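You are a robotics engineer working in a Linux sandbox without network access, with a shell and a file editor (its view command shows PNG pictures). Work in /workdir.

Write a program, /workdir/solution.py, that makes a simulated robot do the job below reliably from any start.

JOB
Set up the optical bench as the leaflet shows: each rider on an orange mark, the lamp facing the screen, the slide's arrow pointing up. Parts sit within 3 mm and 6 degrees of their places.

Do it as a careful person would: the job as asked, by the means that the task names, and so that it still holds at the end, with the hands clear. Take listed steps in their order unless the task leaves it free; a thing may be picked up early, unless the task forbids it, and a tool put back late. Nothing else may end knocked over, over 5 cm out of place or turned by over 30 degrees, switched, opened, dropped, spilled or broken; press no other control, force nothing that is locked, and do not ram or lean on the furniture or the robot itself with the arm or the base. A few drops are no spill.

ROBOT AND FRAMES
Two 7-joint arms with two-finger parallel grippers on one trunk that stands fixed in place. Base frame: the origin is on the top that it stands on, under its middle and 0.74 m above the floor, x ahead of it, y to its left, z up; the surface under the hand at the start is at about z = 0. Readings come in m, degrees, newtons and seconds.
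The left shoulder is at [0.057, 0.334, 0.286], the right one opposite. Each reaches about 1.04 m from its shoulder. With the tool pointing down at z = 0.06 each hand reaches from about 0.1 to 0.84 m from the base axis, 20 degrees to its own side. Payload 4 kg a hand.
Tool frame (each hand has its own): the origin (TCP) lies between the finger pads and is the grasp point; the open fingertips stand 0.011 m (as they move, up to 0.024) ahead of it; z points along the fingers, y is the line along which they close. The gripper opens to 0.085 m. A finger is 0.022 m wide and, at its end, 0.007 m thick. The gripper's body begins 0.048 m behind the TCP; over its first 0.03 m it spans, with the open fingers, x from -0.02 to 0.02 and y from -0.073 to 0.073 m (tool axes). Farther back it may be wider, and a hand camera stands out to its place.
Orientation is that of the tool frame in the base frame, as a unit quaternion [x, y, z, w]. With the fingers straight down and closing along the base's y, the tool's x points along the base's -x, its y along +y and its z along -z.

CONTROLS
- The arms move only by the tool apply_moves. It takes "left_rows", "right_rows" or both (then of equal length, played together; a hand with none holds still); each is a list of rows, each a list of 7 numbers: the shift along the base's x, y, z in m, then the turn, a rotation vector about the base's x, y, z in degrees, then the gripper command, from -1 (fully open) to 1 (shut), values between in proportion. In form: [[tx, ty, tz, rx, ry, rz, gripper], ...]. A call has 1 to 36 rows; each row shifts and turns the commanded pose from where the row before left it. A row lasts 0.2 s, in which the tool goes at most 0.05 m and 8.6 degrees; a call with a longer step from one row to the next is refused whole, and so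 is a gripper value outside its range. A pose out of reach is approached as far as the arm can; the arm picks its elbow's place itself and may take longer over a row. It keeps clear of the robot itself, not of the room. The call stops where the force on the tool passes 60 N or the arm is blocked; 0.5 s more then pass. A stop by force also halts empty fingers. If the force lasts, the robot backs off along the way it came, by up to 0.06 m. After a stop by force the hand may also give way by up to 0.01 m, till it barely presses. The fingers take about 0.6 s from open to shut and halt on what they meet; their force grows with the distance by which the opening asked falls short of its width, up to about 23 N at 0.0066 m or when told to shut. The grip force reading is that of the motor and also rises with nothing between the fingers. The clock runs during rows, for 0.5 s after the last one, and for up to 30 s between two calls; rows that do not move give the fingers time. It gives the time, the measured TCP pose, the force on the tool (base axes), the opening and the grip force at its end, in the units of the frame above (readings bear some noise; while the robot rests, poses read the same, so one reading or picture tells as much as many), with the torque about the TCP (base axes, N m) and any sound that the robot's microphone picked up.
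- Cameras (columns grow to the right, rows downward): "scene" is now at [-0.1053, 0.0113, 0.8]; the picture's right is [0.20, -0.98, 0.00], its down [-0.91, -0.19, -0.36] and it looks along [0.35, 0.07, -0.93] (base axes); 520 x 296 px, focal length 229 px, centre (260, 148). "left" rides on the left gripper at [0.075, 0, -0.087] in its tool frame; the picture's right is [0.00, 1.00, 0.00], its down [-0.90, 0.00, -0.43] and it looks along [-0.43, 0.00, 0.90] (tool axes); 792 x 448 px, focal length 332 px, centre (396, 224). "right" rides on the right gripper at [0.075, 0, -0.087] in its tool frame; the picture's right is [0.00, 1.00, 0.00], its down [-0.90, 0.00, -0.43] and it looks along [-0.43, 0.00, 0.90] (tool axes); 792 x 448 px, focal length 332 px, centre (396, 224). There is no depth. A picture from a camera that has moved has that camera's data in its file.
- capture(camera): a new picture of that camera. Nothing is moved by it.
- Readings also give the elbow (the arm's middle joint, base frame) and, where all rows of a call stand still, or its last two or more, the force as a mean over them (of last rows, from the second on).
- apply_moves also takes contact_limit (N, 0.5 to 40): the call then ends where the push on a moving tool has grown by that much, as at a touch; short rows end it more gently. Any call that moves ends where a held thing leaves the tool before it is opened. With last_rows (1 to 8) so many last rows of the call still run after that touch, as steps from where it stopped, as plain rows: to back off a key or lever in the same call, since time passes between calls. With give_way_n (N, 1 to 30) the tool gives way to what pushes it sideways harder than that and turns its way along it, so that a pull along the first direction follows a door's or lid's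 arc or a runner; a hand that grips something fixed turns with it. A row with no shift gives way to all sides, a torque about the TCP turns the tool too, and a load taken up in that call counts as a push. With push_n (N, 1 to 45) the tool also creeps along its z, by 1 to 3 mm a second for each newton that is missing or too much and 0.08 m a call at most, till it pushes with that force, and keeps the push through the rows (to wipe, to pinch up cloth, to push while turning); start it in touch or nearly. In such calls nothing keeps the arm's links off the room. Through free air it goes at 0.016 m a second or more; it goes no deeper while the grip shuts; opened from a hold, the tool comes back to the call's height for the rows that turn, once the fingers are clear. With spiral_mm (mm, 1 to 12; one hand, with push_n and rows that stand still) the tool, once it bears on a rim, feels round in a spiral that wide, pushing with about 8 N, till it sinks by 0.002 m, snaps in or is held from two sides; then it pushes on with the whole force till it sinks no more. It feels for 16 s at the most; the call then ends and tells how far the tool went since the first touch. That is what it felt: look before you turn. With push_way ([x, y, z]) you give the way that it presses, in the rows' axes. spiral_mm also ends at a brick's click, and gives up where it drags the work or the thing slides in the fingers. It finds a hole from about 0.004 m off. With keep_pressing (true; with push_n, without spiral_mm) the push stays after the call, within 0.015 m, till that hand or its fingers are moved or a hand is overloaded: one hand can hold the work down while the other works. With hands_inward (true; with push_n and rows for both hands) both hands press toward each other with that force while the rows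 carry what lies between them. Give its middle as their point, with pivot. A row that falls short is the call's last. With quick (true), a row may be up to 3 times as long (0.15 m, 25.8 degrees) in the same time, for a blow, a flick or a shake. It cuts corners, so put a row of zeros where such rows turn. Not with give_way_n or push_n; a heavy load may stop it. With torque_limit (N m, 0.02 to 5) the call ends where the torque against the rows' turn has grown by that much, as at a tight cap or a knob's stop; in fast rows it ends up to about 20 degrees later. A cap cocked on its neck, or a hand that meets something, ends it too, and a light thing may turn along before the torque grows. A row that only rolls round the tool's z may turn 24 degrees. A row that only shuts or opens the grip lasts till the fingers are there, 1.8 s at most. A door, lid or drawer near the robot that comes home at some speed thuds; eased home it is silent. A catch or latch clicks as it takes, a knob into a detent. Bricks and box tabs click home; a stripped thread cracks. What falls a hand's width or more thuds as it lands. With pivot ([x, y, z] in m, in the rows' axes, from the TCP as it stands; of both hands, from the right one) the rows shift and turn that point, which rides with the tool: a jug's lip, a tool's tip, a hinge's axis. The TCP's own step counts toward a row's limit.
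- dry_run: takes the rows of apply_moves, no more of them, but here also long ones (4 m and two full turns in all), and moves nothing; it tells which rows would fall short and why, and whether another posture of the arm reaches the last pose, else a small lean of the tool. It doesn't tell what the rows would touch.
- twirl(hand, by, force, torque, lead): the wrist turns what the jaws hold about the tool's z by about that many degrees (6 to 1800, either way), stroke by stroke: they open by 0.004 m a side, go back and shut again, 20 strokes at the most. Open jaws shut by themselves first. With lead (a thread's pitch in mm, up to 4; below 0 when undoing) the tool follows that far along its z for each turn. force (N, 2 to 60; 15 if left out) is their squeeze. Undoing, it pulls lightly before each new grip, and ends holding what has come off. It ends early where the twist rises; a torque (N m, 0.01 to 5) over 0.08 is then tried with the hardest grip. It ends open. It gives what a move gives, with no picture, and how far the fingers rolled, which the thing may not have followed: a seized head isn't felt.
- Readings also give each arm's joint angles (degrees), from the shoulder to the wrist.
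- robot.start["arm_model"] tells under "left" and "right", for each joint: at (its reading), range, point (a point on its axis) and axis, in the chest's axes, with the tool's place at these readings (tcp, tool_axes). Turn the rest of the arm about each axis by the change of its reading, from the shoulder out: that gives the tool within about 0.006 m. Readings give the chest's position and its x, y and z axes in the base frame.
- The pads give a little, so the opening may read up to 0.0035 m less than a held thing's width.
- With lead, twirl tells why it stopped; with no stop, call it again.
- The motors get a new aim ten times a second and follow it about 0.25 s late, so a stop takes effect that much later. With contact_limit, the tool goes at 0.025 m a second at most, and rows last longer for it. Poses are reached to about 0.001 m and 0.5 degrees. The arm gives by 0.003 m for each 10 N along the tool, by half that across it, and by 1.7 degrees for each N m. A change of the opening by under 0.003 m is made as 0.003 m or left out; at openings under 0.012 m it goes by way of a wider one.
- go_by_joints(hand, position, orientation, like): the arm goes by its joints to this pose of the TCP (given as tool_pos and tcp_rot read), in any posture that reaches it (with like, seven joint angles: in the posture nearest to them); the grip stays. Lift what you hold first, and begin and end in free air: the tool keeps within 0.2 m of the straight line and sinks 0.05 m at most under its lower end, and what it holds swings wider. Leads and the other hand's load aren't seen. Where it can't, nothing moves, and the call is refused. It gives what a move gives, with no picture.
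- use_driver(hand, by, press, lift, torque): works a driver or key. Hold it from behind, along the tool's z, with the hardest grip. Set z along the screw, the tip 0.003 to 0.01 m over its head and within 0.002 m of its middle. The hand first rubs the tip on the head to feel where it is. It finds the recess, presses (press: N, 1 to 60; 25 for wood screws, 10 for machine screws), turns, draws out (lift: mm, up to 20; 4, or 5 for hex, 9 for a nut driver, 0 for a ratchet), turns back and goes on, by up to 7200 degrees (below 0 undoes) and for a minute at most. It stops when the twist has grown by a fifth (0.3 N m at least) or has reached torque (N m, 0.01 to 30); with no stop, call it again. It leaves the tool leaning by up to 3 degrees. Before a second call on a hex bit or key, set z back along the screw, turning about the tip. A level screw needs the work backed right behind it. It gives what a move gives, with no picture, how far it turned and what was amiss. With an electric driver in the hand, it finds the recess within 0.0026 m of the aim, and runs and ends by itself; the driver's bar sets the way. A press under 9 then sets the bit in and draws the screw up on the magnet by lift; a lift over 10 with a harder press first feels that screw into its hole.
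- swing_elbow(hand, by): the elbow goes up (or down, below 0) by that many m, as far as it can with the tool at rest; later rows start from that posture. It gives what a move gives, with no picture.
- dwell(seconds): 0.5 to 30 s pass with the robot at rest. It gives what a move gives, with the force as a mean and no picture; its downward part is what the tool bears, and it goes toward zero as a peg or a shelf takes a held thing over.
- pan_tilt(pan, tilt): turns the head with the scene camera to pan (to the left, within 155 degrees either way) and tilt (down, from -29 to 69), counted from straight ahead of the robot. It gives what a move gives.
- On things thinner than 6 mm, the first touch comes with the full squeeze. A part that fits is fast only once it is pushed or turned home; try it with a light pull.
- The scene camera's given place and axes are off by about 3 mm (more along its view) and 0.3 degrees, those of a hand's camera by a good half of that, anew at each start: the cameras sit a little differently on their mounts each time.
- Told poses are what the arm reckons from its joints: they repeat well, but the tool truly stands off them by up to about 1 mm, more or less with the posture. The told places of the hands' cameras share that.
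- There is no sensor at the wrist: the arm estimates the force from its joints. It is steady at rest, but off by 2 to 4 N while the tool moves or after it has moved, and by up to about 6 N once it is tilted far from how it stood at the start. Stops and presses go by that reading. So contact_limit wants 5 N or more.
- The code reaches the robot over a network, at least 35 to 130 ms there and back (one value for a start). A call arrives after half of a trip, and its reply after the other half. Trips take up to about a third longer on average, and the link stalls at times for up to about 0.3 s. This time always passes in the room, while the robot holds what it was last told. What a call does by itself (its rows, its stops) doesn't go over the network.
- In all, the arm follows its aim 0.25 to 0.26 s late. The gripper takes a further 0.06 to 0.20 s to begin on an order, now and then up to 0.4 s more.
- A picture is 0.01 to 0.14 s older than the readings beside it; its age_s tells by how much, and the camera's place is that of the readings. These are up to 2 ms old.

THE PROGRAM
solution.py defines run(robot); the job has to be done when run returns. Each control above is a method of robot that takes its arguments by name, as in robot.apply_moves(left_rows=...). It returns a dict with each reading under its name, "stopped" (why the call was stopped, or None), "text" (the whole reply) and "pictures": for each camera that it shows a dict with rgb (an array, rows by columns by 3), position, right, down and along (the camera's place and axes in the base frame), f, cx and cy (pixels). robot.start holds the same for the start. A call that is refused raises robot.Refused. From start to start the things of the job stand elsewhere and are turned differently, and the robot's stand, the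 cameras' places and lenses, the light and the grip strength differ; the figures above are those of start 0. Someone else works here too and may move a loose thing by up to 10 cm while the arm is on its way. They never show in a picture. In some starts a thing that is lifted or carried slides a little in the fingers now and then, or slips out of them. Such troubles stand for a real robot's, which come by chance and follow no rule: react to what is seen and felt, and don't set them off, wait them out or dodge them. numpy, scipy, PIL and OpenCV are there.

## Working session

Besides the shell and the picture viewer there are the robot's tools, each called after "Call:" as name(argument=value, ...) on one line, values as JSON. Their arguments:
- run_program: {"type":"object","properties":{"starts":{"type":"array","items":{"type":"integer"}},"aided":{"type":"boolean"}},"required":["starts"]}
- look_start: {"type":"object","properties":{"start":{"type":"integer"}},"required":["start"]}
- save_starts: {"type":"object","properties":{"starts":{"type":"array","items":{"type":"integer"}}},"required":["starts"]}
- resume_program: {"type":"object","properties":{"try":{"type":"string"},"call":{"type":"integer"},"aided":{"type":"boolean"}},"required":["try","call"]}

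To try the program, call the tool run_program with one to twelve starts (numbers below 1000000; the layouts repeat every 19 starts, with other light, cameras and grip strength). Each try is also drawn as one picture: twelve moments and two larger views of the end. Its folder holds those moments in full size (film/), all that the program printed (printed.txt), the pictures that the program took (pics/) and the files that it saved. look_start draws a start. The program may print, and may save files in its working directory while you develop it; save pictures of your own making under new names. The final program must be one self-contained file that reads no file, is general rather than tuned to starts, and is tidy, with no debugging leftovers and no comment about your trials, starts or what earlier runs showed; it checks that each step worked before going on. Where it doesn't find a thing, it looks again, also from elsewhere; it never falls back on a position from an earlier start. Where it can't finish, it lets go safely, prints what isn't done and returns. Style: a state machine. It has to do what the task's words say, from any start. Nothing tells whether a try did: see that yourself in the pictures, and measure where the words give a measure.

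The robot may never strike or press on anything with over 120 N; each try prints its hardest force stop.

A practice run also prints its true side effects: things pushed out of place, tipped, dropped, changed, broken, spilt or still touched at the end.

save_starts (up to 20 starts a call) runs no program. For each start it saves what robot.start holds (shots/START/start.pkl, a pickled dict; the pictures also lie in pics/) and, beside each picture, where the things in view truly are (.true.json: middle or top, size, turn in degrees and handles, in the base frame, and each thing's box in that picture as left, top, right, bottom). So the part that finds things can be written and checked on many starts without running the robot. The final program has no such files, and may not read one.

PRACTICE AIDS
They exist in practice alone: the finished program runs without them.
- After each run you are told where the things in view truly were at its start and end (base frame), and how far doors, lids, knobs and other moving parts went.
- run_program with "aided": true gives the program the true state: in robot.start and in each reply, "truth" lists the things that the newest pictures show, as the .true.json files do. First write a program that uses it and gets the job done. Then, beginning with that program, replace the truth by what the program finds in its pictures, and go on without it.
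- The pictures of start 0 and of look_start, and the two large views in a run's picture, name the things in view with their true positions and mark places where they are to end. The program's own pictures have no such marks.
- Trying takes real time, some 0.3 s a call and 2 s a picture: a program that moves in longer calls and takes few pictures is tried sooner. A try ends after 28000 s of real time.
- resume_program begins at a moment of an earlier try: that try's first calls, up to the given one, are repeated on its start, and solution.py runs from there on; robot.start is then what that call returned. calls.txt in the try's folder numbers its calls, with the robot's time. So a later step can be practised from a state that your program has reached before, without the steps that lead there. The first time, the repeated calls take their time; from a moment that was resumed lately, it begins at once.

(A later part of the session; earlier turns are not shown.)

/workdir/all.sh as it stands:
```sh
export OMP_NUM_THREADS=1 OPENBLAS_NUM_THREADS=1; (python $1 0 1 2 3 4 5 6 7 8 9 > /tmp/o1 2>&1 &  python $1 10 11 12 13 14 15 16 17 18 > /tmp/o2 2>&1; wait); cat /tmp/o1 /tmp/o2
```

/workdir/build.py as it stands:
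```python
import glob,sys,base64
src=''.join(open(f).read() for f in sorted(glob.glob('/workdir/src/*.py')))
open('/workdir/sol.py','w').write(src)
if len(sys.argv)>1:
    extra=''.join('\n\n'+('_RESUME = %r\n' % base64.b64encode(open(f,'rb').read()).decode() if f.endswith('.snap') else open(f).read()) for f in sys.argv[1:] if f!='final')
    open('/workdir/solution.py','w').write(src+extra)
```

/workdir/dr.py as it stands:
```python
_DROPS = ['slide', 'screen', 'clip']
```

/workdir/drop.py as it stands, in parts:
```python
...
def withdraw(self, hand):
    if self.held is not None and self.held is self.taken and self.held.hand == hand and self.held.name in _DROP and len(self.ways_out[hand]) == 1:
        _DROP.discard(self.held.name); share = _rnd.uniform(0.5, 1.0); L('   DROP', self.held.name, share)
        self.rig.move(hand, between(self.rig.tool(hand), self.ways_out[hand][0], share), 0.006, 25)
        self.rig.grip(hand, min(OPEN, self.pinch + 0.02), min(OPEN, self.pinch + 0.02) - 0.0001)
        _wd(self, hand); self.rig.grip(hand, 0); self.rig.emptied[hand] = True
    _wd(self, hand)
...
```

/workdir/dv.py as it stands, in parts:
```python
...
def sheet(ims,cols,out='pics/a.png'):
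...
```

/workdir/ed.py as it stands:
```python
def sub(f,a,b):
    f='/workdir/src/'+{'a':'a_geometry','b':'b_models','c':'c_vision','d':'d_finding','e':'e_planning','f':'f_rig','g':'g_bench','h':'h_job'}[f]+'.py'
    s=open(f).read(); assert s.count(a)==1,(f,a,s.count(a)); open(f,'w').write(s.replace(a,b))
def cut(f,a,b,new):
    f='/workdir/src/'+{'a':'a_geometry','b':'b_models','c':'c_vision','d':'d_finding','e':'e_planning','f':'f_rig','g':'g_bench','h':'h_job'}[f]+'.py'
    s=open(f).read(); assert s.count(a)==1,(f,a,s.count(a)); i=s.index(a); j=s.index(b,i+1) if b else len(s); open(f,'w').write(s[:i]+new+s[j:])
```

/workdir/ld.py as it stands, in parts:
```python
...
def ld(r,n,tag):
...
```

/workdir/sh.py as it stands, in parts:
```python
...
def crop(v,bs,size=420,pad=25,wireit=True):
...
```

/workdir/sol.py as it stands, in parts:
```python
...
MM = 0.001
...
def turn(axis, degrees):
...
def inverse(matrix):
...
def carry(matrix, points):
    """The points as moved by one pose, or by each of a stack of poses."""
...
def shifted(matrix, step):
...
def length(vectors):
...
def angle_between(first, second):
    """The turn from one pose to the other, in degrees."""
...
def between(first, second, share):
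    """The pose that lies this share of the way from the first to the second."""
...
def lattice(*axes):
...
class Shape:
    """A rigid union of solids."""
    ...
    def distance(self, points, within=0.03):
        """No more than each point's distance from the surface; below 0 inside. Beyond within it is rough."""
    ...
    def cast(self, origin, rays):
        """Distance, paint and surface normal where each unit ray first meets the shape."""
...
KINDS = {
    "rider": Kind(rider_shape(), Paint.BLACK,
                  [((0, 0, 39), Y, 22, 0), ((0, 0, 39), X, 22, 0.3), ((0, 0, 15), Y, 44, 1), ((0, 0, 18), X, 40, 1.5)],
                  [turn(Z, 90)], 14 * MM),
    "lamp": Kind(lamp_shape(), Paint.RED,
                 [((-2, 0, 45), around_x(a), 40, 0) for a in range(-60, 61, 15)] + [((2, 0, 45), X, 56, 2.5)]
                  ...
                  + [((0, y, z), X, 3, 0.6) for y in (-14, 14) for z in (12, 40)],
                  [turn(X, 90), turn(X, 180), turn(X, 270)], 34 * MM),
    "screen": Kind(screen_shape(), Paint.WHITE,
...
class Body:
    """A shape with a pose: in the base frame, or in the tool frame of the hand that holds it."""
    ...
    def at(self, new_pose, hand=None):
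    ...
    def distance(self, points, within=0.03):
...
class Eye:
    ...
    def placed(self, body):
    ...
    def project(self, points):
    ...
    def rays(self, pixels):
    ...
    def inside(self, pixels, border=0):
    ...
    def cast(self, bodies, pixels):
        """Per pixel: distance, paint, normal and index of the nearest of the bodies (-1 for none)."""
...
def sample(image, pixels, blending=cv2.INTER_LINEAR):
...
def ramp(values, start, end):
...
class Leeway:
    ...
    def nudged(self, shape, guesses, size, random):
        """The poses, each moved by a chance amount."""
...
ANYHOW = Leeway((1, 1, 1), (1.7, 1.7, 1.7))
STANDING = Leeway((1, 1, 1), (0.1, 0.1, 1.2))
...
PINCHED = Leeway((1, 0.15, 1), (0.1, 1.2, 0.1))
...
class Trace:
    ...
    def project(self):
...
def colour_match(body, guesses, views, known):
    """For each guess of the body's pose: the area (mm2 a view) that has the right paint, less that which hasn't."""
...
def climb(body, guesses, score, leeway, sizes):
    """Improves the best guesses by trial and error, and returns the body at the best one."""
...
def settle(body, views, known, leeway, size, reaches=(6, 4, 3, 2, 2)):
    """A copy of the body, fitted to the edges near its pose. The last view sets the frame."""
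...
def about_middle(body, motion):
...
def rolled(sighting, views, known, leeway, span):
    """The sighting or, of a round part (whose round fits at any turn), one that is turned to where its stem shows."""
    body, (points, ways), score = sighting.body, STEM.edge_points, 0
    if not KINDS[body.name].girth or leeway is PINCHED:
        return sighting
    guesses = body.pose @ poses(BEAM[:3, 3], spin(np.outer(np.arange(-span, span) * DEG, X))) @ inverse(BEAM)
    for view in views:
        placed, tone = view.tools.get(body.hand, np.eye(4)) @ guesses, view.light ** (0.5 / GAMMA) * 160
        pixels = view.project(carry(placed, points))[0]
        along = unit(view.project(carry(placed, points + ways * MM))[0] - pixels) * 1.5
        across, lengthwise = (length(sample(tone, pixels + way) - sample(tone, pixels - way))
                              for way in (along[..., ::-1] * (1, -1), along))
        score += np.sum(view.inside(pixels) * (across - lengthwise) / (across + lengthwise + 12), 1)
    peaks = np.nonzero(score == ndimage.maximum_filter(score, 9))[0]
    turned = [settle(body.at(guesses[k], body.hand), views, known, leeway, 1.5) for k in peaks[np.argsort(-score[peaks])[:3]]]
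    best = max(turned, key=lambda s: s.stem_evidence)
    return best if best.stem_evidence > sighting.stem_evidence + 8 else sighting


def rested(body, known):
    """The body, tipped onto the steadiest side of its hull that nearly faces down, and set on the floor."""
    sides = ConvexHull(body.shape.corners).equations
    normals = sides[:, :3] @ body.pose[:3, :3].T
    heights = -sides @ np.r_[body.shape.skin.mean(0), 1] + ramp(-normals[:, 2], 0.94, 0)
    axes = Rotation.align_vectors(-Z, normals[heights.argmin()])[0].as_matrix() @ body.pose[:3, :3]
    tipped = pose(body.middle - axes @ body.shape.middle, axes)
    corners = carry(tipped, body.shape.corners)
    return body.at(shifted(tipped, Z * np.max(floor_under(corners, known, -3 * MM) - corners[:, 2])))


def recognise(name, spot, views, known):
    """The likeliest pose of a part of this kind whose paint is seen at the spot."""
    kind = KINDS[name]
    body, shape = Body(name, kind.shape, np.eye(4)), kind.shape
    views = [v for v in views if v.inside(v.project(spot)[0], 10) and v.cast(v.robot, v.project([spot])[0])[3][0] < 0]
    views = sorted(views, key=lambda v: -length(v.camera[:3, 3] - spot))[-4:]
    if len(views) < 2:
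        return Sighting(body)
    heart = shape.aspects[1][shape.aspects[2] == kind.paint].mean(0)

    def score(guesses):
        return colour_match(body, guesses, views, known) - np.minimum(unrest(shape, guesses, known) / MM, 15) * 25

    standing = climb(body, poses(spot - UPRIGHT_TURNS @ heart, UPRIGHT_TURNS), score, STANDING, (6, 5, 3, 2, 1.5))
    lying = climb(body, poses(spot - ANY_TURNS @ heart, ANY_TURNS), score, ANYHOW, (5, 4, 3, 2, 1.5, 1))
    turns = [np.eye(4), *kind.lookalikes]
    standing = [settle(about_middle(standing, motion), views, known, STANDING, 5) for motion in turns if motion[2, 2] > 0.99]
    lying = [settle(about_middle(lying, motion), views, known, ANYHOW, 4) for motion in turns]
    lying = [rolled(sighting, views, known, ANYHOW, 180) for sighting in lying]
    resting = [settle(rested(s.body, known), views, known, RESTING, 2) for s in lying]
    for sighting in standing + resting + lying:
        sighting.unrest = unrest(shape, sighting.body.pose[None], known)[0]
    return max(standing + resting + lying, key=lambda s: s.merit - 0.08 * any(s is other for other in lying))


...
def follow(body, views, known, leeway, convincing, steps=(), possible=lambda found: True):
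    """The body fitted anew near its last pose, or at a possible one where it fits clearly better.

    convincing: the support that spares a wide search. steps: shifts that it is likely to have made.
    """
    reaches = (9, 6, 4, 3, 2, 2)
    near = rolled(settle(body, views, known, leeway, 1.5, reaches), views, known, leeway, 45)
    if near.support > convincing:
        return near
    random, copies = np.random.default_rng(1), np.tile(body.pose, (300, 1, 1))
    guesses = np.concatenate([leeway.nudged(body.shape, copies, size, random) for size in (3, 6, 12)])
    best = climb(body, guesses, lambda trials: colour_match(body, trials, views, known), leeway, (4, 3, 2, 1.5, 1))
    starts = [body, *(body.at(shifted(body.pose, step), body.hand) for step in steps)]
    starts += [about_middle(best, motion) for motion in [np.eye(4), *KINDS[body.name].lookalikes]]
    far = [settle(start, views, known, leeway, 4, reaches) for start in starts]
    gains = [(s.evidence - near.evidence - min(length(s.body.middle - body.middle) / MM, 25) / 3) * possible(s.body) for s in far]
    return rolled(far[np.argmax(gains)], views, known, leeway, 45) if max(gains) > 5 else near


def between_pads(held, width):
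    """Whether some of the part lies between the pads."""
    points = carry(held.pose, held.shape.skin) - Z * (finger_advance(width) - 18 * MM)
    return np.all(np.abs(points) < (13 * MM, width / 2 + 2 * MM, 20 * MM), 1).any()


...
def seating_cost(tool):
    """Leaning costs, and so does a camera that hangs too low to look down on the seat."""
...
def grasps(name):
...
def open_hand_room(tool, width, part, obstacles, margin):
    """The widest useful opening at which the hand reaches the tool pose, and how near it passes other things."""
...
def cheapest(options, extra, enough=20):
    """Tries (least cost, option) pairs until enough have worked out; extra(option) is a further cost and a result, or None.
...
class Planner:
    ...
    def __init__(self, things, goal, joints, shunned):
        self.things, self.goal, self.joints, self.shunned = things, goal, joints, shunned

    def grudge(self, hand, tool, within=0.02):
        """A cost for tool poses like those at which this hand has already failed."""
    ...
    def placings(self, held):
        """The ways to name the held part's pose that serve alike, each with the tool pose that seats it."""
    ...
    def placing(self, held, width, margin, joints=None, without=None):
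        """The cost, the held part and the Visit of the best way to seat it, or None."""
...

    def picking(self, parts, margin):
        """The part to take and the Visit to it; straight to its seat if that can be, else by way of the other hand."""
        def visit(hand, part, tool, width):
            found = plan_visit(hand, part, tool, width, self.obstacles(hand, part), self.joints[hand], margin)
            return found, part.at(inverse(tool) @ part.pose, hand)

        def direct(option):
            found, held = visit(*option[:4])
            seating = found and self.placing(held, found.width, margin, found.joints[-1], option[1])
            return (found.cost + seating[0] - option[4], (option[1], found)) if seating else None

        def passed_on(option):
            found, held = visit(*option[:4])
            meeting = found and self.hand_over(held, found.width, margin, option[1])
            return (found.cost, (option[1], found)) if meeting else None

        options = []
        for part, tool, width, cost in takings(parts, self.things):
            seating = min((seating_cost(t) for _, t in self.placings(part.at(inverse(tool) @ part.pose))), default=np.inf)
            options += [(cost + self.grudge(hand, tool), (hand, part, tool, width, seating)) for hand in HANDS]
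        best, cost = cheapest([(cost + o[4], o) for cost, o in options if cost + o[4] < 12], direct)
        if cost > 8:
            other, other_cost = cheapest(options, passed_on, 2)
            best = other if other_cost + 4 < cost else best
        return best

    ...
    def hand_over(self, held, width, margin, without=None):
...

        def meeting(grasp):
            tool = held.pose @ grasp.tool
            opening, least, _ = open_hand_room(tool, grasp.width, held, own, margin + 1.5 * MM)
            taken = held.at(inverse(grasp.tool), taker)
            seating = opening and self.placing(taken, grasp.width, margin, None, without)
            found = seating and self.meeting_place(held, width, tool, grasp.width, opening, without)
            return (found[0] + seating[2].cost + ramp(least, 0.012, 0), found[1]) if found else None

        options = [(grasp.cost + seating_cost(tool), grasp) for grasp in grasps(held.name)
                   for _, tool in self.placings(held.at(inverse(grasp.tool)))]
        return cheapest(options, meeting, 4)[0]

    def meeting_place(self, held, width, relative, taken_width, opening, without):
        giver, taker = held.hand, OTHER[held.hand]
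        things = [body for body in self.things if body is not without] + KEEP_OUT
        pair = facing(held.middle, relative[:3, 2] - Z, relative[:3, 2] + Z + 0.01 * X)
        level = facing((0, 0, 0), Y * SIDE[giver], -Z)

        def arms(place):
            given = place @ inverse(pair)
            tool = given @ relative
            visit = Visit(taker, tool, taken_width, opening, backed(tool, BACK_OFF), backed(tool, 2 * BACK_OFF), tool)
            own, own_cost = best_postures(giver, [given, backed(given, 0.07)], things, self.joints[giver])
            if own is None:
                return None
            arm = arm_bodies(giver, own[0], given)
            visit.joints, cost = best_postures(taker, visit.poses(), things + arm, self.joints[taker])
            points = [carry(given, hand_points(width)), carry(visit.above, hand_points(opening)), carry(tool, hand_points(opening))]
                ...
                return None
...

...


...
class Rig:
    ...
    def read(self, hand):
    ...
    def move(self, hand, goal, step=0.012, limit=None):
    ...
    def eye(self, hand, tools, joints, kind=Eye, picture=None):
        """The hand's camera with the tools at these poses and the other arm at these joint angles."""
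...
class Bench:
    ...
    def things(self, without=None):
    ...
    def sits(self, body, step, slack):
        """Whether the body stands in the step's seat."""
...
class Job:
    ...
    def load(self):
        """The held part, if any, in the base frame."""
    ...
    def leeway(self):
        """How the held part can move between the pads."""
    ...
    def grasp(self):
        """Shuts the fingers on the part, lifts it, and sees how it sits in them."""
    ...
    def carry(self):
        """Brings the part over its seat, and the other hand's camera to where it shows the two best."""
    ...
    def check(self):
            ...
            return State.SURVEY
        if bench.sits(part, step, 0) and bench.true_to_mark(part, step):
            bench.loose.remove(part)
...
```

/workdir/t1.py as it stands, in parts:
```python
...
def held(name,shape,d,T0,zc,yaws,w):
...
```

```bash
cd /workdir && grep "follow.* slide " runs/019_start11/log.txt runs/019_start10/log.txt | cut -c1-90 | head -24; cat > t37.py <<'E'
from sh import *
ims=[]
for a in sys.argv[1:]:
    r,n=a.split(':'); D=ld(r,int(n),'follow'); ims+=[crop(v,D['bodies'][1:],300,wireit=False) for v in D['views']]
sheet(ims,5)
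E
python t37.py $(grep "follow.* slide " runs/019_start11/log.txt | sed -n '4p;6p;7p;10p' | sed -E 's/.*[\[ ]([0-9]+)\] slide.*/019_start11:\1/') $(for s in 10 12 13; do grep "follow.* slide " runs/019_start$s/log.txt | tail -2 | head -1 | sed -E "s/.*[\[ ]([0-9]+)\] slide.*/019_start$s:\1/"; done)
```

```text
runs/019_start11/log.txt: 1121    follow [338] slide None sup 0.90 match 0.16 shown 144 mo
runs/019_start11/log.txt: 1123    follow [338, 340] slide None sup 0.86 match 0.15 shown 2
runs/019_start11/log.txt: 1212    follow [369] slide None sup 0.98 match 1.59 shown 143 mo
runs/019_start11/log.txt: 1216    follow [369, 371] slide None sup 0.96 match 1.59 shown 2
runs/019_start11/log.txt: 1231    follow [378] slide left sup 0.84 match 1.31 shown 105 mo
runs/019_start11/log.txt: 1251    follow [385, 386] slide left sup 0.90 match 0.44 shown 1
runs/019_start11/log.txt: 1257    follow [388, 389] slide left sup 0.92 match 0.47 shown 2
runs/019_start11/log.txt: 1271    follow [394, 395] slide right sup 0.92 match 0.35 shown 
runs/019_start11/log.txt: 1311    follow [403, 404] slide right sup 0.93 match 0.29 shown 
runs/019_start11/log.txt: 1319    follow [407, 408] slide right sup 0.96 match 0.19 shown 
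runs/019_start11/log.txt: 1334    follow [411, 412] slide right sup 0.91 match 0.01 shown 
runs/019_start10/log.txt: 1043    follow [317] slide None sup 0.94 match 0.20 shown 137 mo
runs/019_start10/log.txt: 1046    follow [317, 319] slide None sup 0.92 match 0.18 shown 3
runs/019_start10/log.txt: 1145    follow [348] slide None sup 0.73 match 0.25 shown 157 mo
runs/019_start10/log.txt: 1148    follow [348, 350] slide None sup 0.68 match 0.23 shown 1
runs/019_start10/log.txt: 1160    follow [356] slide left sup 0.73 match 0.04 shown 50 mov
runs/019_start10/log.txt: 1183    follow [362, 363] slide left sup 0.90 match 0.16 shown 1
runs/019_start10/log.txt: 1190    follow [366, 367] slide left sup 0.94 match 0.10 shown 1
runs/019_start10/log.txt: 1206    follow [370, 371] slide left sup 0.58 match 0.00 shown 4
```

View /workdir/pics/a.png

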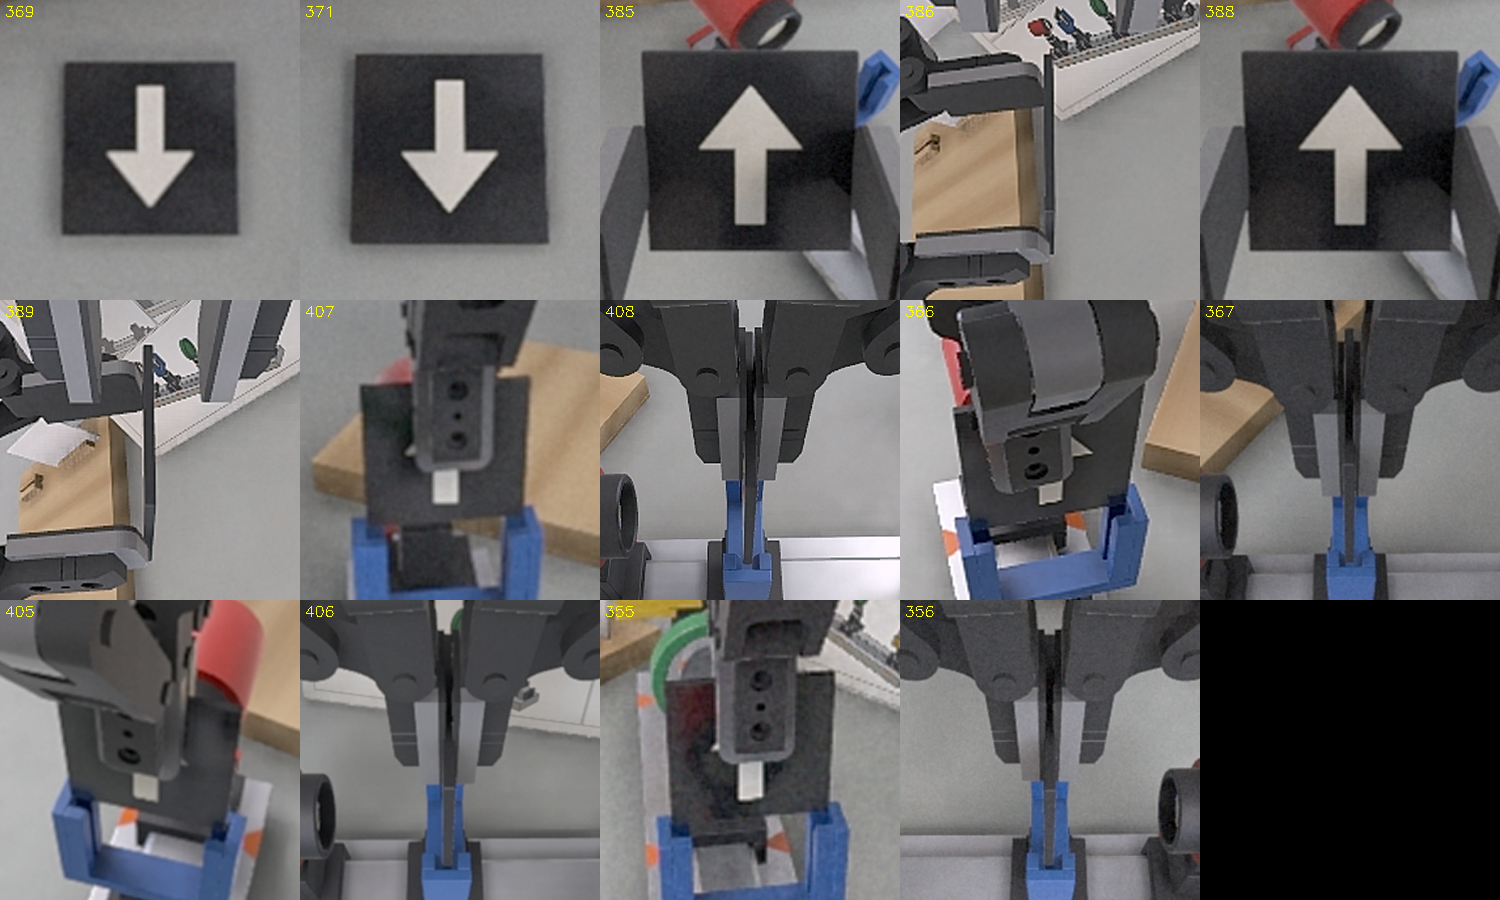

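```bash
cd /workdir && python - <<'E'
from ed import *
sub('b','''                  [turn(X, 90), turn(X, 180), turn(X, 270)], 34 * MM),''','''                  [], 34 * MM),''')
sub('d','''def rested(body, known):''','''def righted(body, views, known):
    """The body or, of the slide, the quarter turn whose arrow best fits the views that show its face."""
    if body.name != "slide":
        return body
    points = lattice([0], np.arange(-18, 18.1, 1.5), np.arange(7, 43.1, 1.5)).reshape(-1, 3) * MM
    turned = [about_middle(body, turn(X, angle)) for angle in range(0, 360, 90)]
    arrow = Shape(body.shape.solids[1:])
    masks = np.array([arrow.distance(carry(inverse(other.pose) @ body.pose, points)) < 0 for other in turned])
    scores = np.array([60.0, 0, 0, 0])
    for view in views:
        world = carry(view.placed(body), points)
        pixels = view.project(world)[0]
        hidden = view.cast([*known, *view.robot], pixels)[0] < length(world - view.camera[:3, 3]) - 3 * MM
        shown = view.inside(pixels) & ~hidden
        if shown.mean() > 0.7 and abs(view.rays(pixels)[0] @ view.placed(body)[:3, 0]) > 0.3:
            area = cv2.contourArea(cv2.convexHull(np.float32(pixels[shown])))
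            scores += np.corrcoef(sample(view.colour, pixels[shown]).mean(1), masks[:, shown])[0, 1:] * min(area, 2000)
    return turned[scores.argmax()]


def resolved(sighting, views, known, leeway, span):
    """The sighting with the turns settled that the part's outline leaves open."""
    body = righted(sighting.body, views, [other for other in known if other.name != "slide"])
    if angle_between(body.pose, sighting.body.pose) > 45:
        return settle(body, views, known, leeway, 1.5)
    return rolled(sighting, views, known, leeway, span)


def rested(body, known):''')
sub('d','''    lying = [rolled(sighting, views, known, ANYHOW, 180) for sighting in lying]
''','''    standing = [resolved(sighting, views, known, STANDING, 0) for sighting in standing]
    lying = [resolved(sighting, views, known, ANYHOW, 180) for sighting in lying]
''')
sub('d','if not KINDS[body.name].girth or leeway is PINCHED:','if not KINDS[body.name].girth or not span:')
cut('d','    near = rolled(settle(body','def between_pads','''    span = 45 * (leeway is not PINCHED)
    near = resolved(settle(body, views, known, leeway, 1.5, reaches), views, known, leeway, span)
    if near.support > convincing:
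        return near
    random, copies = np.random.default_rng(1), np.tile(body.pose, (300, 1, 1))
    guesses = np.concatenate([leeway.nudged(body.shape, copies, size, random) for size in (3, 6, 12)])
    best = climb(body, guesses, lambda trials: colour_match(body, trials, views, known), leeway, (4, 3, 2, 1.5, 1))
    starts = [body, *(body.at(shifted(body.pose, step), body.hand) for step in steps)]
    starts += [about_middle(best, motion) for motion in [np.eye(4), *KINDS[body.name].lookalikes]]

    def gain(sighting):
        found = sighting.body
        leap = min(length(found.middle - body.middle) / MM, 25) / 3 + 20 * (angle_between(found.pose, body.pose) > 60)
        return (sighting.evidence - near.evidence - leap) * possible(found)

    far = max((settle(start, views, known, leeway, 4, reaches) for start in starts), key=gain)
    return resolved(far, views, known, leeway, span) if gain(far) > 5 else near


''')
sub('h','''        if bench.sits(part, step, 0) and''','''        part.pose = righted(part, views, bench.things(part)).pose
        if bench.sits(part, step, 0) and''')
sub('e','''        self.things, self.goal, self.joints, self.shunned = things, goal, joints, shunned
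''','''        self.things, self.goal, self.joints, self.shunned = things, goal, joints, shunned
        self.seating_by = lru_cache(maxsize=None)(self.seating_by)
''')
sub('e','''    def picking(self, parts, margin):''','''    def seating_by(self, hand, name, grasp, margin, without):
        """The placing of a part of this kind in this grasp, or None."""
        return self.placing(Body(name, KINDS[name].shape, inverse(grasp.tool), hand), grasp.width, margin, None, without)

    def picking(self, parts, margin):''')
cut('e','''        def meeting(grasp):''','''    def meeting_place(''','''        def meeting(grasp):
            tool, seating = held.pose @ grasp.tool, self.seating_by(taker, held.name, grasp, margin, without)
            opening, least, _ = open_hand_room(tool, grasp.width, held, own, margin + 1.5 * MM) if seating else (None, 0, 0)
            found = opening and self.meeting_place(held, width, tool, grasp.width, opening, without)
            return (found[0] + seating[2].cost + ramp(least, 0.012, 0), found[1]) if found else None

        options = [(grasp.cost + min(costs), grasp) for grasp in grasps(held.name)
                   if (costs := [seating_cost(tool) for _, tool in self.placings(held.at(inverse(grasp.tool)))])]
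        return cheapest(options, meeting, 4)[0]

''')
E
python build.py dev.py; python --version; python t35.py runs/019_start12/s0360_choose.snap 120 | cut -c1-110 | head -50
```

```text
Python 3.13.15
  15.8 hand_over 10.1 False 
  17.3 hand_over 1.5 False 
  18.6 hand_over 1.3 False 
  20.3 hand_over 1.7 False 
  21.4 hand_over 1.1 False 
  22.7 hand_over 1.3 False 
  24.2 hand_over 1.5 False 
  36.1 hand_over 11.9 False 
  37.9 hand_over 1.7 False 
  40.5 hand_over 2.6 False 
  41.8 hand_over 1.3 False 
  43.0 hand_over 1.2 False 
  44.5 hand_over 1.5 False 
  45.6 hand_over 1.1 False 
  46.5 hand_over 0.9 False 
  47.4 hand_over 0.9 False 
  48.7 hand_over 1.3 False 
  50.9 hand_over 2.2 False 
  52.6 hand_over 1.7 False 
  55.1 hand_over 2.5 False 
  56.0 hand_over 0.8 False 
  56.9 hand_over 0.9 False 
  57.2 meeting_place 0.0 True p=[-43.5  -0.    8.2] r=[-0. 90.  0.]
  57.3 meeting_place 0.0 True p=[-43.5  -0.    8.2] r=[180. -90.   0.]
  57.5 meeting_place 0.0 True p=[-42.9  -0.    3.5] r=[ 0. 75.  0.]
  57.5 meeting_place 0.1 True p=[-42.9  -0.    3.5] r=[  0. -75. 180.]
  57.5 hand_over 0.7 True 
  58.0 meeting_place 0.0 True p=[43.5  0.   8.2] r=[180.  90.   0.]
  58.1 meeting_place 0.0 True p=[43.5  0.   8.2] r=[  0. -90.   0.]
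  58.4 meeting_place 0.0 True p=[42.9  0.   3.5] r=[  0. -75.  -0.]
  58.4 meeting_place 0.0 True p=[42.9  0.  13. ] r=[180.  75.   0.]
  58.4 hand_over 0.9 True 
  58.4 picking 58.4 True /workdir/solution.py:1591: UserWarning: Gimbal lock detected. Setting third angle to zero since it is not possible to uniquely determine all angles.
  found = opening and self.meeting_place(held, width, tool, grasp.width, opening, without)
```

```bash
cd /workdir && python - <<'E'
from ed import *
sub('d','righted(sighting.body, views, [other for other in known if other.name != "slide"])','righted(sighting.body, views, known)')
E
python build.py dev.py; cat > t38.py <<'E'
from ld import *
import re,os
from collections import Counter
C=Counter()
for R in sorted(glob.glob('runs/01[3479]*')):
    for f in sorted(glob.glob(R+'/d*_*.pkl')):
        tag=f.split('_')[-1][:-4]; raw=pickle.load(open(f,'rb'))
        if not any(b[0]=='slide' for b in raw['bodies']): continue
        D=ld(os.path.basename(R),int(os.path.basename(f)[1:5]),tag); b=[x for x in D['bodies'] if x.name=='slide'][-1]; vs=D['views']
        kn=[t for t in D['things'] if t.name!='slide']
        res=''
        for a in range(0,360,90):
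            s=about_middle(b,turn(X,a)); r=righted(s,vs,kn); res+='T' if angle_between(r.pose,b.pose)<1 else 'k' if angle_between(r.pose,s.pose)<1 else 'W'
        C[tag,len(vs)>1,bool(b.hand),res]+=1
        if res not in('TTTT','Tkkk'): print(R,os.path.basename(f),res)
for k in sorted(C): print(k,C[k])
E
python t38.py; sh all.sh t13.py | grep -v "s $"
```

```text
runs/014_start1 d0015_stock.pkl TTkT
runs/014_start1 d0068_stock.pkl TTkT
runs/014_start1 d0209_stock.pkl TTkT
runs/014_start1 d0254_stock.pkl TTkT
runs/014_start1 d0296_stock.pkl TTkT
runs/014_start2 d0015_stock.pkl TTkT
runs/017_start1 d0015_stock.pkl TTkT
runs/017_start1 d0170_stock.pkl TTkT
runs/017_start1 d0262_stock.pkl TTkT
runs/017_start1 d0327_stack.pkl WkWW
runs/017_start4 d0151_stock.pkl TTTk
runs/017_start5 d0015_stock.pkl TkkT
runs/017_start8 d0015_stock.pkl WWWk
runs/017_start9 d0016_stock.pkl TkkT
runs/019_start10 d0015_stock.pkl TTTk
runs/019_start10 d0279_stock.pkl TTkk
('follow', False, False, 'TTTT') 1
('follow', False, False, 'Tkkk') 22
('follow', False, True, 'TTTT') 1
('follow', False, True, 'Tkkk') 14
('follow', True, False, 'TTTT') 1
('follow', True, False, 'Tkkk') 20
('follow', True, True, 'TTTT') 3
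('follow', True, True, 'Tkkk') 45
('stack', True, False, 'TTTT') 14
('stack', True, False, 'WkWW') 1
('stack', True, True, 'TTTT') 1
('stack', True, True, 'Tkkk') 44
('stock', True, False, 'TTTT') 12
('stock', True, False, 'TTTk') 2
('stock', True, False, 'TTkT') 9
('stock', True, False, 'TTkk') 1
('stock', True, False, 'TkkT') 2
('stock', True, False, 'Tkkk') 16
('stock', True, False, 'WWWk') 1
3 18s lamp e[ 1. -0.  1.] tilt 77/73 dyaw -1 s0.90 m0.91
5 18s lens e[ 0. -1.  1.] tilt 69/64 dyaw 0 s0.84 m0.37
8 19s slide e[ 2.  1. -0.] tilt 90/0 dyaw -1 s0.85 m0.34
9 17s lamp e[-0. -0.  1.] tilt 77/74 dyaw -0 s0.86 m0.75
```

```bash
cd /workdir && python - <<'E'
from ed import *
cut('d','def righted(','def resolved(','''def righted(body, views, known):
    """The body or, of the slide, the quarter turn whose arrow best fits the views that show its face."""
    if body.name != "slide":
        return body
    points = lattice([0], np.arange(-18, 18.1, 1.5), np.arange(7, 43.1, 1.5)).reshape(-1, 3) * MM
    slips = lattice([0], range(-4, 5), range(-4, 5)).reshape(-1, 1, 3) * MM
    turned, arrow = [about_middle(body, turn(X, angle)) for angle in range(0, 360, 90)], Shape(body.shape.solids[1:])
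    masks = np.array([arrow.distance(carry(inverse(other.pose) @ body.pose, points)) < 0 for other in turned])
    scores = np.array([0.08, 0, 0, 0])
    for view in views:
        world = carry(view.placed(body), points + slips)
        pixels, middle = view.project(world)[0], len(slips) // 2
        hidden = view.cast([*known, *view.robot], pixels[middle])[0] < length(world[middle] - view.camera[:3, 3]) - 3 * MM
        shown = view.inside(pixels[middle]) & ~hidden
        if shown.mean() > 0.7 and abs(view.rays(pixels[middle])[0] @ view.placed(body)[:3, 0]) > 0.25:
            fits = np.corrcoef(masks[:, shown], sample(view.colour, pixels[:, shown]).mean(2))[:4, 4:].max(1)
            scores += fits * (fits.max() > 0.7)
    return turned[scores.argmax()]


''')
E
python build.py dev.py; python t38.py
```

```text
runs/013_start0 d0015_stock.pkl TkTT
runs/014_start18 d0095_stock.pkl TkTk
runs/014_start18 d0223_stock.pkl TkTT
runs/014_start18 d0367_stock.pkl TkTT
runs/014_start6 d0136_stock.pkl TkTT
runs/014_start6 d0350_stock.pkl TkTT
runs/019_start12 d0015_stock.pkl TkTT
runs/019_start12 d0383_stock.pkl TkTT
('follow', False, False, 'TTTT') 1
('follow', False, False, 'Tkkk') 22
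('follow', False, True, 'TTTT') 1
('follow', False, True, 'Tkkk') 14
('follow', True, False, 'TTTT') 1
('follow', True, False, 'Tkkk') 20
('follow', True, True, 'TTTT') 3
('follow', True, True, 'Tkkk') 45
('stack', True, False, 'TTTT') 14
('stack', True, False, 'Tkkk') 1
('stack', True, True, 'TTTT') 1
('stack', True, True, 'Tkkk') 44
('stock', True, False, 'TTTT') 30
('stock', True, False, 'TkTT') 7
('stock', True, False, 'TkTk') 1
('stock', True, False, 'Tkkk') 5
```

```bash
cd /workdir && sh all.sh t13.py | grep -v "s $"; python - <<'E'
s=open('drop.py').read()
s=s.replace("self.rig.move(hand, between(self.rig.tool(hand), self.ways_out[hand][0], share), 0.006, 25)","self.rig.move(hand, self.ways_out[hand][0], 0.006, 25); self.rig.move(hand, shifted(self.ways_out[hand][0], (*_rnd.uniform(-0.025, 0.025, 2), 0)), 0.006, 25)")
open('drop.py','w').write(s)
E
echo "_DROPS = ['rider', 'screen', 'lens', 'frame']" > dr.py; python build.py dev.py dr.py drop.py
```

```text
3 18s lamp e[ 1. -0.  1.] tilt 77/73 dyaw -1 s0.90 m0.91
5 17s lens e[ 0. -1.  1.] tilt 69/64 dyaw 0 s0.84 m0.37
9 17s lamp e[-0. -0.  1.] tilt 77/74 dyaw -0 s0.86 m0.75
```

Call:
run_program(starts=[14,15,16,17], aided=true)

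```text
start 14: the program ran to its end; ended at 1462 s after 515 calls; force stops 0; side effects: none; picture: runs/020_start14/film.png
truly, at the start (base frame, m): optical rail middle [0.344, 0.054, 0.021], turned -85.0 degrees; rider middle [0.219, 0.433, 0.047], turned -83.0 degrees; rider middle [0.229, 0.343, 0.047], turned -83.0 degrees; rider middle [0.303, 0.443, 0.047], turned -83.0 degrees; rider middle [0.314, 0.353, 0.047], turned -83.0 degrees; ray lamp middle [0.443, -0.339, 0.049], turned -88.0 degrees; slide frame middle [0.313, -0.342, 0.043], turned -88.0 degrees; mounted lens middle [0.425, -0.142, 0.015], turned 3.0 degrees; screen clip middle [0.31, -0.252, 0.032], turned -88.0 degrees; arrow slide middle [0.391, 0.466, 0.047], turned -83.0 degrees; white screen middle [0.403, 0.364, 0.057], turned -83.0 degrees; optics leaflet middle [0.634, 0.098, 0.133], turned -90.0 degrees; rider board middle [0.308, 0.398, 0.017], turned -83.0 degrees; optics board middle [0.372, -0.295, 0.011], turned -88.0 degrees; orange t-shirt middle [0.338, 0.657, 0.026], its own corners (two of the hem, then the upper outer ends) [[0.283, 0.634, 0.006], [0.308, 0.681, 0.002], [0.347, 0.623, 0.001], [0.336, 0.803, 0.007]], the middle of its top edge [0.377, 0.695, 0.002], 20% lying open
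truly, at the end (base frame, m): optical rail middle [0.344, 0.054, 0.021], turned -85.0 degrees; rider middle [0.359, -0.115, 0.051], turned 95.0 degrees; rider middle [0.328, 0.224, 0.051], turned -85.0 degrees; rider middle [0.346, 0.035, 0.051], turned -85.0 degrees; rider middle [0.335, 0.149, 0.051], turned -85.0 degrees; ray lamp middle [0.329, 0.222, 0.097], turned -85.0 degrees; slide frame middle [0.336, 0.149, 0.091], turned -85.0 degrees; mounted lens middle [0.346, 0.035, 0.101], turned 95.0 degrees; screen clip middle [0.359, -0.115, 0.08], turned -84.0 degrees; arrow slide middle [0.336, 0.148, 0.121], turned -175.0 degrees; white screen middle [0.359, -0.114, 0.125], turned 6.0 degrees; rider board middle [0.308, 0.398, 0.017], turned -83.0 degrees
the rider has slipped out
the frame has slipped out
the lens has slipped out
grasp: the fingers didn't meet the lens as expected
the screen has slipped out
the bench is set up

start 15: the program ran to its end; ended at 1592 s after 531 calls; force stops 0; side effects: none; picture: runs/020_start15/film.png
truly, at the start (base frame, m): optical rail middle [0.22, 0.06, 0.021], turned 60.0 degrees; rider middle [0.282, 0.433, 0.047], turned -90.0 degrees; rider middle [0.282, 0.343, 0.047], turned -90.0 degrees; rider middle [0.367, 0.433, 0.047], turned -90.0 degrees; rider middle [0.367, 0.343, 0.047], turned -90.0 degrees; ray lamp middle [0.344, -0.404, 0.014], turned 103.0 degrees; slide frame middle [0.186, -0.391, 0.039], turned 39.0 degrees; mounted lens middle [0.396, -0.224, 0.053], turned -89.0 degrees; screen clip middle [0.266, -0.227, 0.032], turned -89.0 degrees; arrow slide middle [0.457, 0.445, 0.047], turned -90.0 degrees; white screen middle [0.457, 0.342, 0.057], turned -90.0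 degrees; rider board middle [0.367, 0.388, 0.017], turned -90.0 degrees; optics leaflet middle [0.583, 0.05, 0.133], turned -90.0 degrees; optics board middle [0.327, -0.271, 0.011], turned -89.0 degrees; orange t-shirt middle [0.288, 0.657, 0.026], its own corners (two of the hem, then the upper outer ends) [[0.233, 0.634, 0.006], [0.259, 0.681, 0.002], [0.297, 0.623, 0.001], [0.287, 0.803, 0.007]], the middle of its top edge [0.328, 0.695, 0.002], 20% lying open
truly, at the end (base frame, m): optical rail middle [0.22, 0.06, 0.021], turned 60.0 degrees; rider middle [0.306, 0.206, 0.051], turned -121.0 degrees; rider middle [0.172, -0.022, 0.051], turned 60.0 degrees; rider middle [0.23, 0.078, 0.051], turned -120.0 degrees; rider middle [0.135, -0.085, 0.051], turned 60.0 degrees; ray lamp middle [0.136, -0.084, 0.097], turned 60.0 degrees; slide frame middle [0.172, -0.023, 0.091], turned 59.0 degrees; mounted lens middle [0.23, 0.078, 0.101], turned 60.0 degrees; screen clip middle [0.306, 0.206, 0.08], turned -121.0 degrees; arrow slide middle [0.172, -0.023, 0.121], turned 149.0 degrees; white screen middle [0.306, 0.206, 0.125], turned 149.0 degrees; orange t-shirt middle [0.288, 0.657, 0.026], its own corners (two of the hem, then the upper outer ends) [[0.233, 0.634, 0.006], [0.259, 0.681, 0.002], [0.297, 0.623, 0.001], [0.287, 0.803, 0.007]], the middle of its top edge [0.328, 0.695, 0.002], 20% lying open; rider board middle [0.368, 0.388, 0.017], turned -90.0 degrees
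a part has been moved
the rider has slipped out
the frame has slipped out
the lens has slipped out
the screen has slipped out
grasp: the left hand stopped short: stopped in row 15 (left hand): the force on the tool changed by as much as was asked; the commanded pose now lies on the row's line, as far along as the tool got
the bench is set up

start 16: the program ran to its end; ended at 1407 s after 510 calls; force stops 0; side effects: none; picture: runs/020_start16/film.png
truly, at the start (base frame, m): optical rail middle [0.356, 0.043, 0.021], turned -106.0 degrees; rider middle [0.331, 0.442, 0.047], turned -87.0 degrees; rider middle [0.336, 0.352, 0.047], turned -87.0 degrees; rider middle [0.416, 0.446, 0.047], turned -87.0 degrees; rider middle [0.421, 0.356, 0.047], turned -87.0 degrees; ray lamp middle [0.438, -0.332, 0.049], turned -90.0 degrees; slide frame middle [0.308, -0.33, 0.043], turned -90.0 degrees; mounted lens middle [0.438, -0.24, 0.053], turned -90.0 degrees; screen clip middle [0.31, -0.394, 0.028], turned -143.0 degrees; arrow slide middle [0.505, 0.464, 0.047], turned -87.0 degrees; white screen middle [0.511, 0.361, 0.057], turned -87.0 degrees; optics leaflet middle [0.619, 0.065, 0.133], turned -88.0 degrees; rider board middle [0.418, 0.401, 0.017], turned -87.0 degrees; optics board middle [0.368, -0.285, 0.011], turned -90.0 degrees
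truly, at the end (base frame, m): optical rail middle [0.356, 0.043, 0.021], turned -106.0 degrees; rider middle [0.31, -0.119, 0.051], turned -106.0 degrees; rider middle [0.351, 0.024, 0.051], turned -106.0 degrees; rider middle [0.403, 0.207, 0.051], turned -106.0 degrees; rider middle [0.383, 0.135, 0.051], turned -106.0 degrees; ray lamp middle [0.403, 0.205, 0.097], turned -106.0 degrees; slide frame middle [0.383, 0.135, 0.091], turned -106.0 degrees; mounted lens middle [0.351, 0.024, 0.101], turned -106.0 degrees; screen clip middle [0.31, -0.119, 0.08], turned -106.0 degrees; arrow slide middle [0.383, 0.135, 0.121], turned 164.0 degrees; white screen middle [0.311, -0.119, 0.125], turned -16.0 degrees
the rider has slipped out
the frame has slipped out
the lens has slipped out
the screen has slipped out
the bench is set up

start 17: the program ran to its end; ended at 2111 s after 633 calls; force stops 0; side effects: none; picture: runs/020_start17/film.png
truly, at the start (base frame, m): optical rail middle [0.279, 0.124, 0.021], turned -18.0 degrees; rider middle [0.22, 0.494, 0.047], turned -90.0 degrees; rider middle [0.22, 0.404, 0.047], turned -90.0 degrees; rider middle [0.305, 0.494, 0.047], turned -90.0 degrees; rider middle [0.305, 0.404, 0.047], turned -90.0 degrees; ray lamp middle [0.442, -0.218, 0.049], turned -95.0 degrees; slide frame middle [0.312, -0.206, 0.043], turned -95.0 degrees; mounted lens middle [0.45, -0.128, 0.053], turned -95.0 degrees; screen clip middle [0.441, -0.277, 0.028], turned 88.0 degrees; arrow slide middle [0.395, 0.507, 0.047], turned -90.0 degrees; white screen middle [0.395, 0.404, 0.057], turned -90.0 degrees; rider board middle [0.305, 0.449, 0.017], turned -90.0 degrees; optics board middle [0.376, -0.167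, 0.011], turned -95.0 degrees; orange t-shirt middle [0.338, 0.757, 0.026], its own corners (two of the hem, then the upper outer ends) [[0.283, 0.734, 0.006], [0.309, 0.781, 0.002], [0.347, 0.723, 0.001], [0.337, 0.903, 0.007]], the middle of its top edge [0.378, 0.795, 0.002], 20% lying open; optics leaflet middle [0.619, 0.23, 0.133], turned -93.0 degrees
truly, at the end (base frame, m): optical rail middle [0.279, 0.124, 0.021], turned -18.0 degrees; rider middle [0.298, 0.118, 0.051], turned 162.0 degrees; rider middle [0.118, 0.178, 0.051], turned -18.0 degrees; rider middle [0.189, 0.154, 0.051], turned 161.0 degrees; rider middle [0.44, 0.071, 0.051], turned 162.0 degrees; ray lamp middle [0.12, 0.178, 0.097], turned -18.0 degrees; slide frame middle [0.189, 0.155, 0.091], turned -19.0 degrees; mounted lens middle [0.299, 0.118, 0.101], turned -18.0 degrees; screen clip middle [0.44, 0.071, 0.08], turned 162.0 degrees; arrow slide middle [0.189, 0.155, 0.121], turned -109.0 degrees; white screen middle [0.346, 0.417, 0.024], turned -89.0 degrees; rider board middle [0.311, 0.451, 0.017], turned -89.0 degrees
the rider has slipped out
a part has been moved
the frame has slipped out
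the lens has slipped out
the screen has slipped out
grasp: the fingers didn't meet the screen as expected
grasp: the fingers didn't meet the screen as expected
grasp: the fingers didn't meet the screen as expected
grasp: the fingers didn't meet the screen as expected
grasp: the right hand stopped short: out of reach
grasp: the fingers didn't meet the screen as expected
not done: screen at mark 4
```

```bash
cd /workdir; ls; wc -l src/*.py; ls runs; cat lg.sh; cat sh.py
```

```text
__pycache__
all.sh
build.py
crop.py
dev.py
dr.py
drop.py
dv.py
ed.py
ex1.py
ex2.py
exp1.py
goals.pkl
k0.py
ld.py
lg.sh
lib0.py
mont.py
o1.txt
o2.txt
pics
runs
sh.py
shots
sol.py
solution.py
src
src_010
src_014
src_017
start0
sv.py
t1.py
t10.py
t11.py
t12.py
t13.py
t14.py
t15.py
t16.py
t17.py
t18.py
t19.py
t2.py
t20.py
t21.py
t22.py
t23.py
t24.py
t25.py
t26.py
t27.py
t28.py
t29.py
t3.py
t30.py
t31.py
t32.py
t33.py
t34.py
t35.py
t36.py
t37.py
t38.py
t4.py
t5.py
t6.py
t7.py
t8.py
t9.py
tab.py
   238 src/a_geometry.py
   293 src/b_models.py
   387 src/c_vision.py
   361 src/d_finding.py
   417 src/e_planning.py
   139 src/f_rig.py
   151 src/g_bench.py
   508 src/h_job.py
  2494 total
002_start1
003_start0
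004_start6
005_start16
006_start0
006_start1
006_start10
006_start11
006_start2
006_start3
006_start4
006_start5
006_start6
006_start7
006_start8
006_start9
007_start12
007_start13
007_start14
007_start15
007_start16
007_start17
007_start18
008_start3
009_start7
010_start7
011_start7
012_start7
013_start0
013_start7
014_start1
014_start18
014_start2
014_start6
015_start1
016_start1
017_start1
017_start3
017_start4
017_start5
017_start8
017_start9
018_start1
019_start10
019_start11
019_start12
019_start13
020_start14
020_start15
020_start16
020_start17
#!/bin/sh
# lg.sh RUN FROM_TIME TO_TIME [width]
awk -v a=$2 -v b=$3 '$1>=a && $1<=b' runs/$1/log.txt | grep -v "TRIM\|RELEASE\|RECOVER\|SEARCH" | sed -e 's/ at mark /@/; s/stopped in row/row/; s/; the commanded pose.*F / F /' | awk '{k=$2 $3 $4; if(k!=p || $2!="REFUSED")print; p=k}' | cut -c1-${4:-150}
from ld import *
# usage: sh.py run n:tag ...   shows every view of the dumps with the bodies' outlines
def crop(v,bs,size=420,pad=25,wireit=True):
    P=np.vstack([carry(v.placed(b),b.shape.corners) for b in bs if b.name!='rail'] )
    px=np.clip(v.project(P)[0],0,v.size); c=(px.min(0)+px.max(0))/2; h=(px.max(0)-px.min(0)).max()/2+pad; s=size/(2*h)
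    M=np.array([[s,0,-(c[0]-h)*s],[0,s,-(c[1]-h)*s]])
    im=cv2.warpAffine(np.clip(255*(np.clip(v.colour,0,255)/255.)**0.7,0,255).astype(np.uint8),M,(size,size),flags=cv2.INTER_CUBIC)
    if wireit:
        g=(lattice(np.arange(size),np.arange(size))[...,::-1].reshape(-1,2))/s+(c-h)
        d,p,n,w=v.cast(bs+v.robot,g); lab=np.where(w<len(bs),w*20+p,-20).reshape(size,size)
        e=(lab!=np.roll(lab,1,0))|(lab!=np.roll(lab,1,1)); e&=(np.add.outer(np.arange(size),np.arange(size))%3==0); im[e]=(0,255,255)
    im=np.ascontiguousarray(im[::-1,::-1]) if v.camera[2,1]>0 else im
    cv2.putText(im,str(v.n),(4,16),0,0.5,(255,255,0)); return im
if __name__=='__main__':
    ims=[]
    for a in sys.argv[2:]:
        n,tag=a.split(':'); D=ld(sys.argv[1],int(n),{'f':'follow','s':'stack'}[tag]); bs=D['bodies'][1:]
        ims+=[crop(v,bs) for v in D['views']]
    sheet(ims,4)
```

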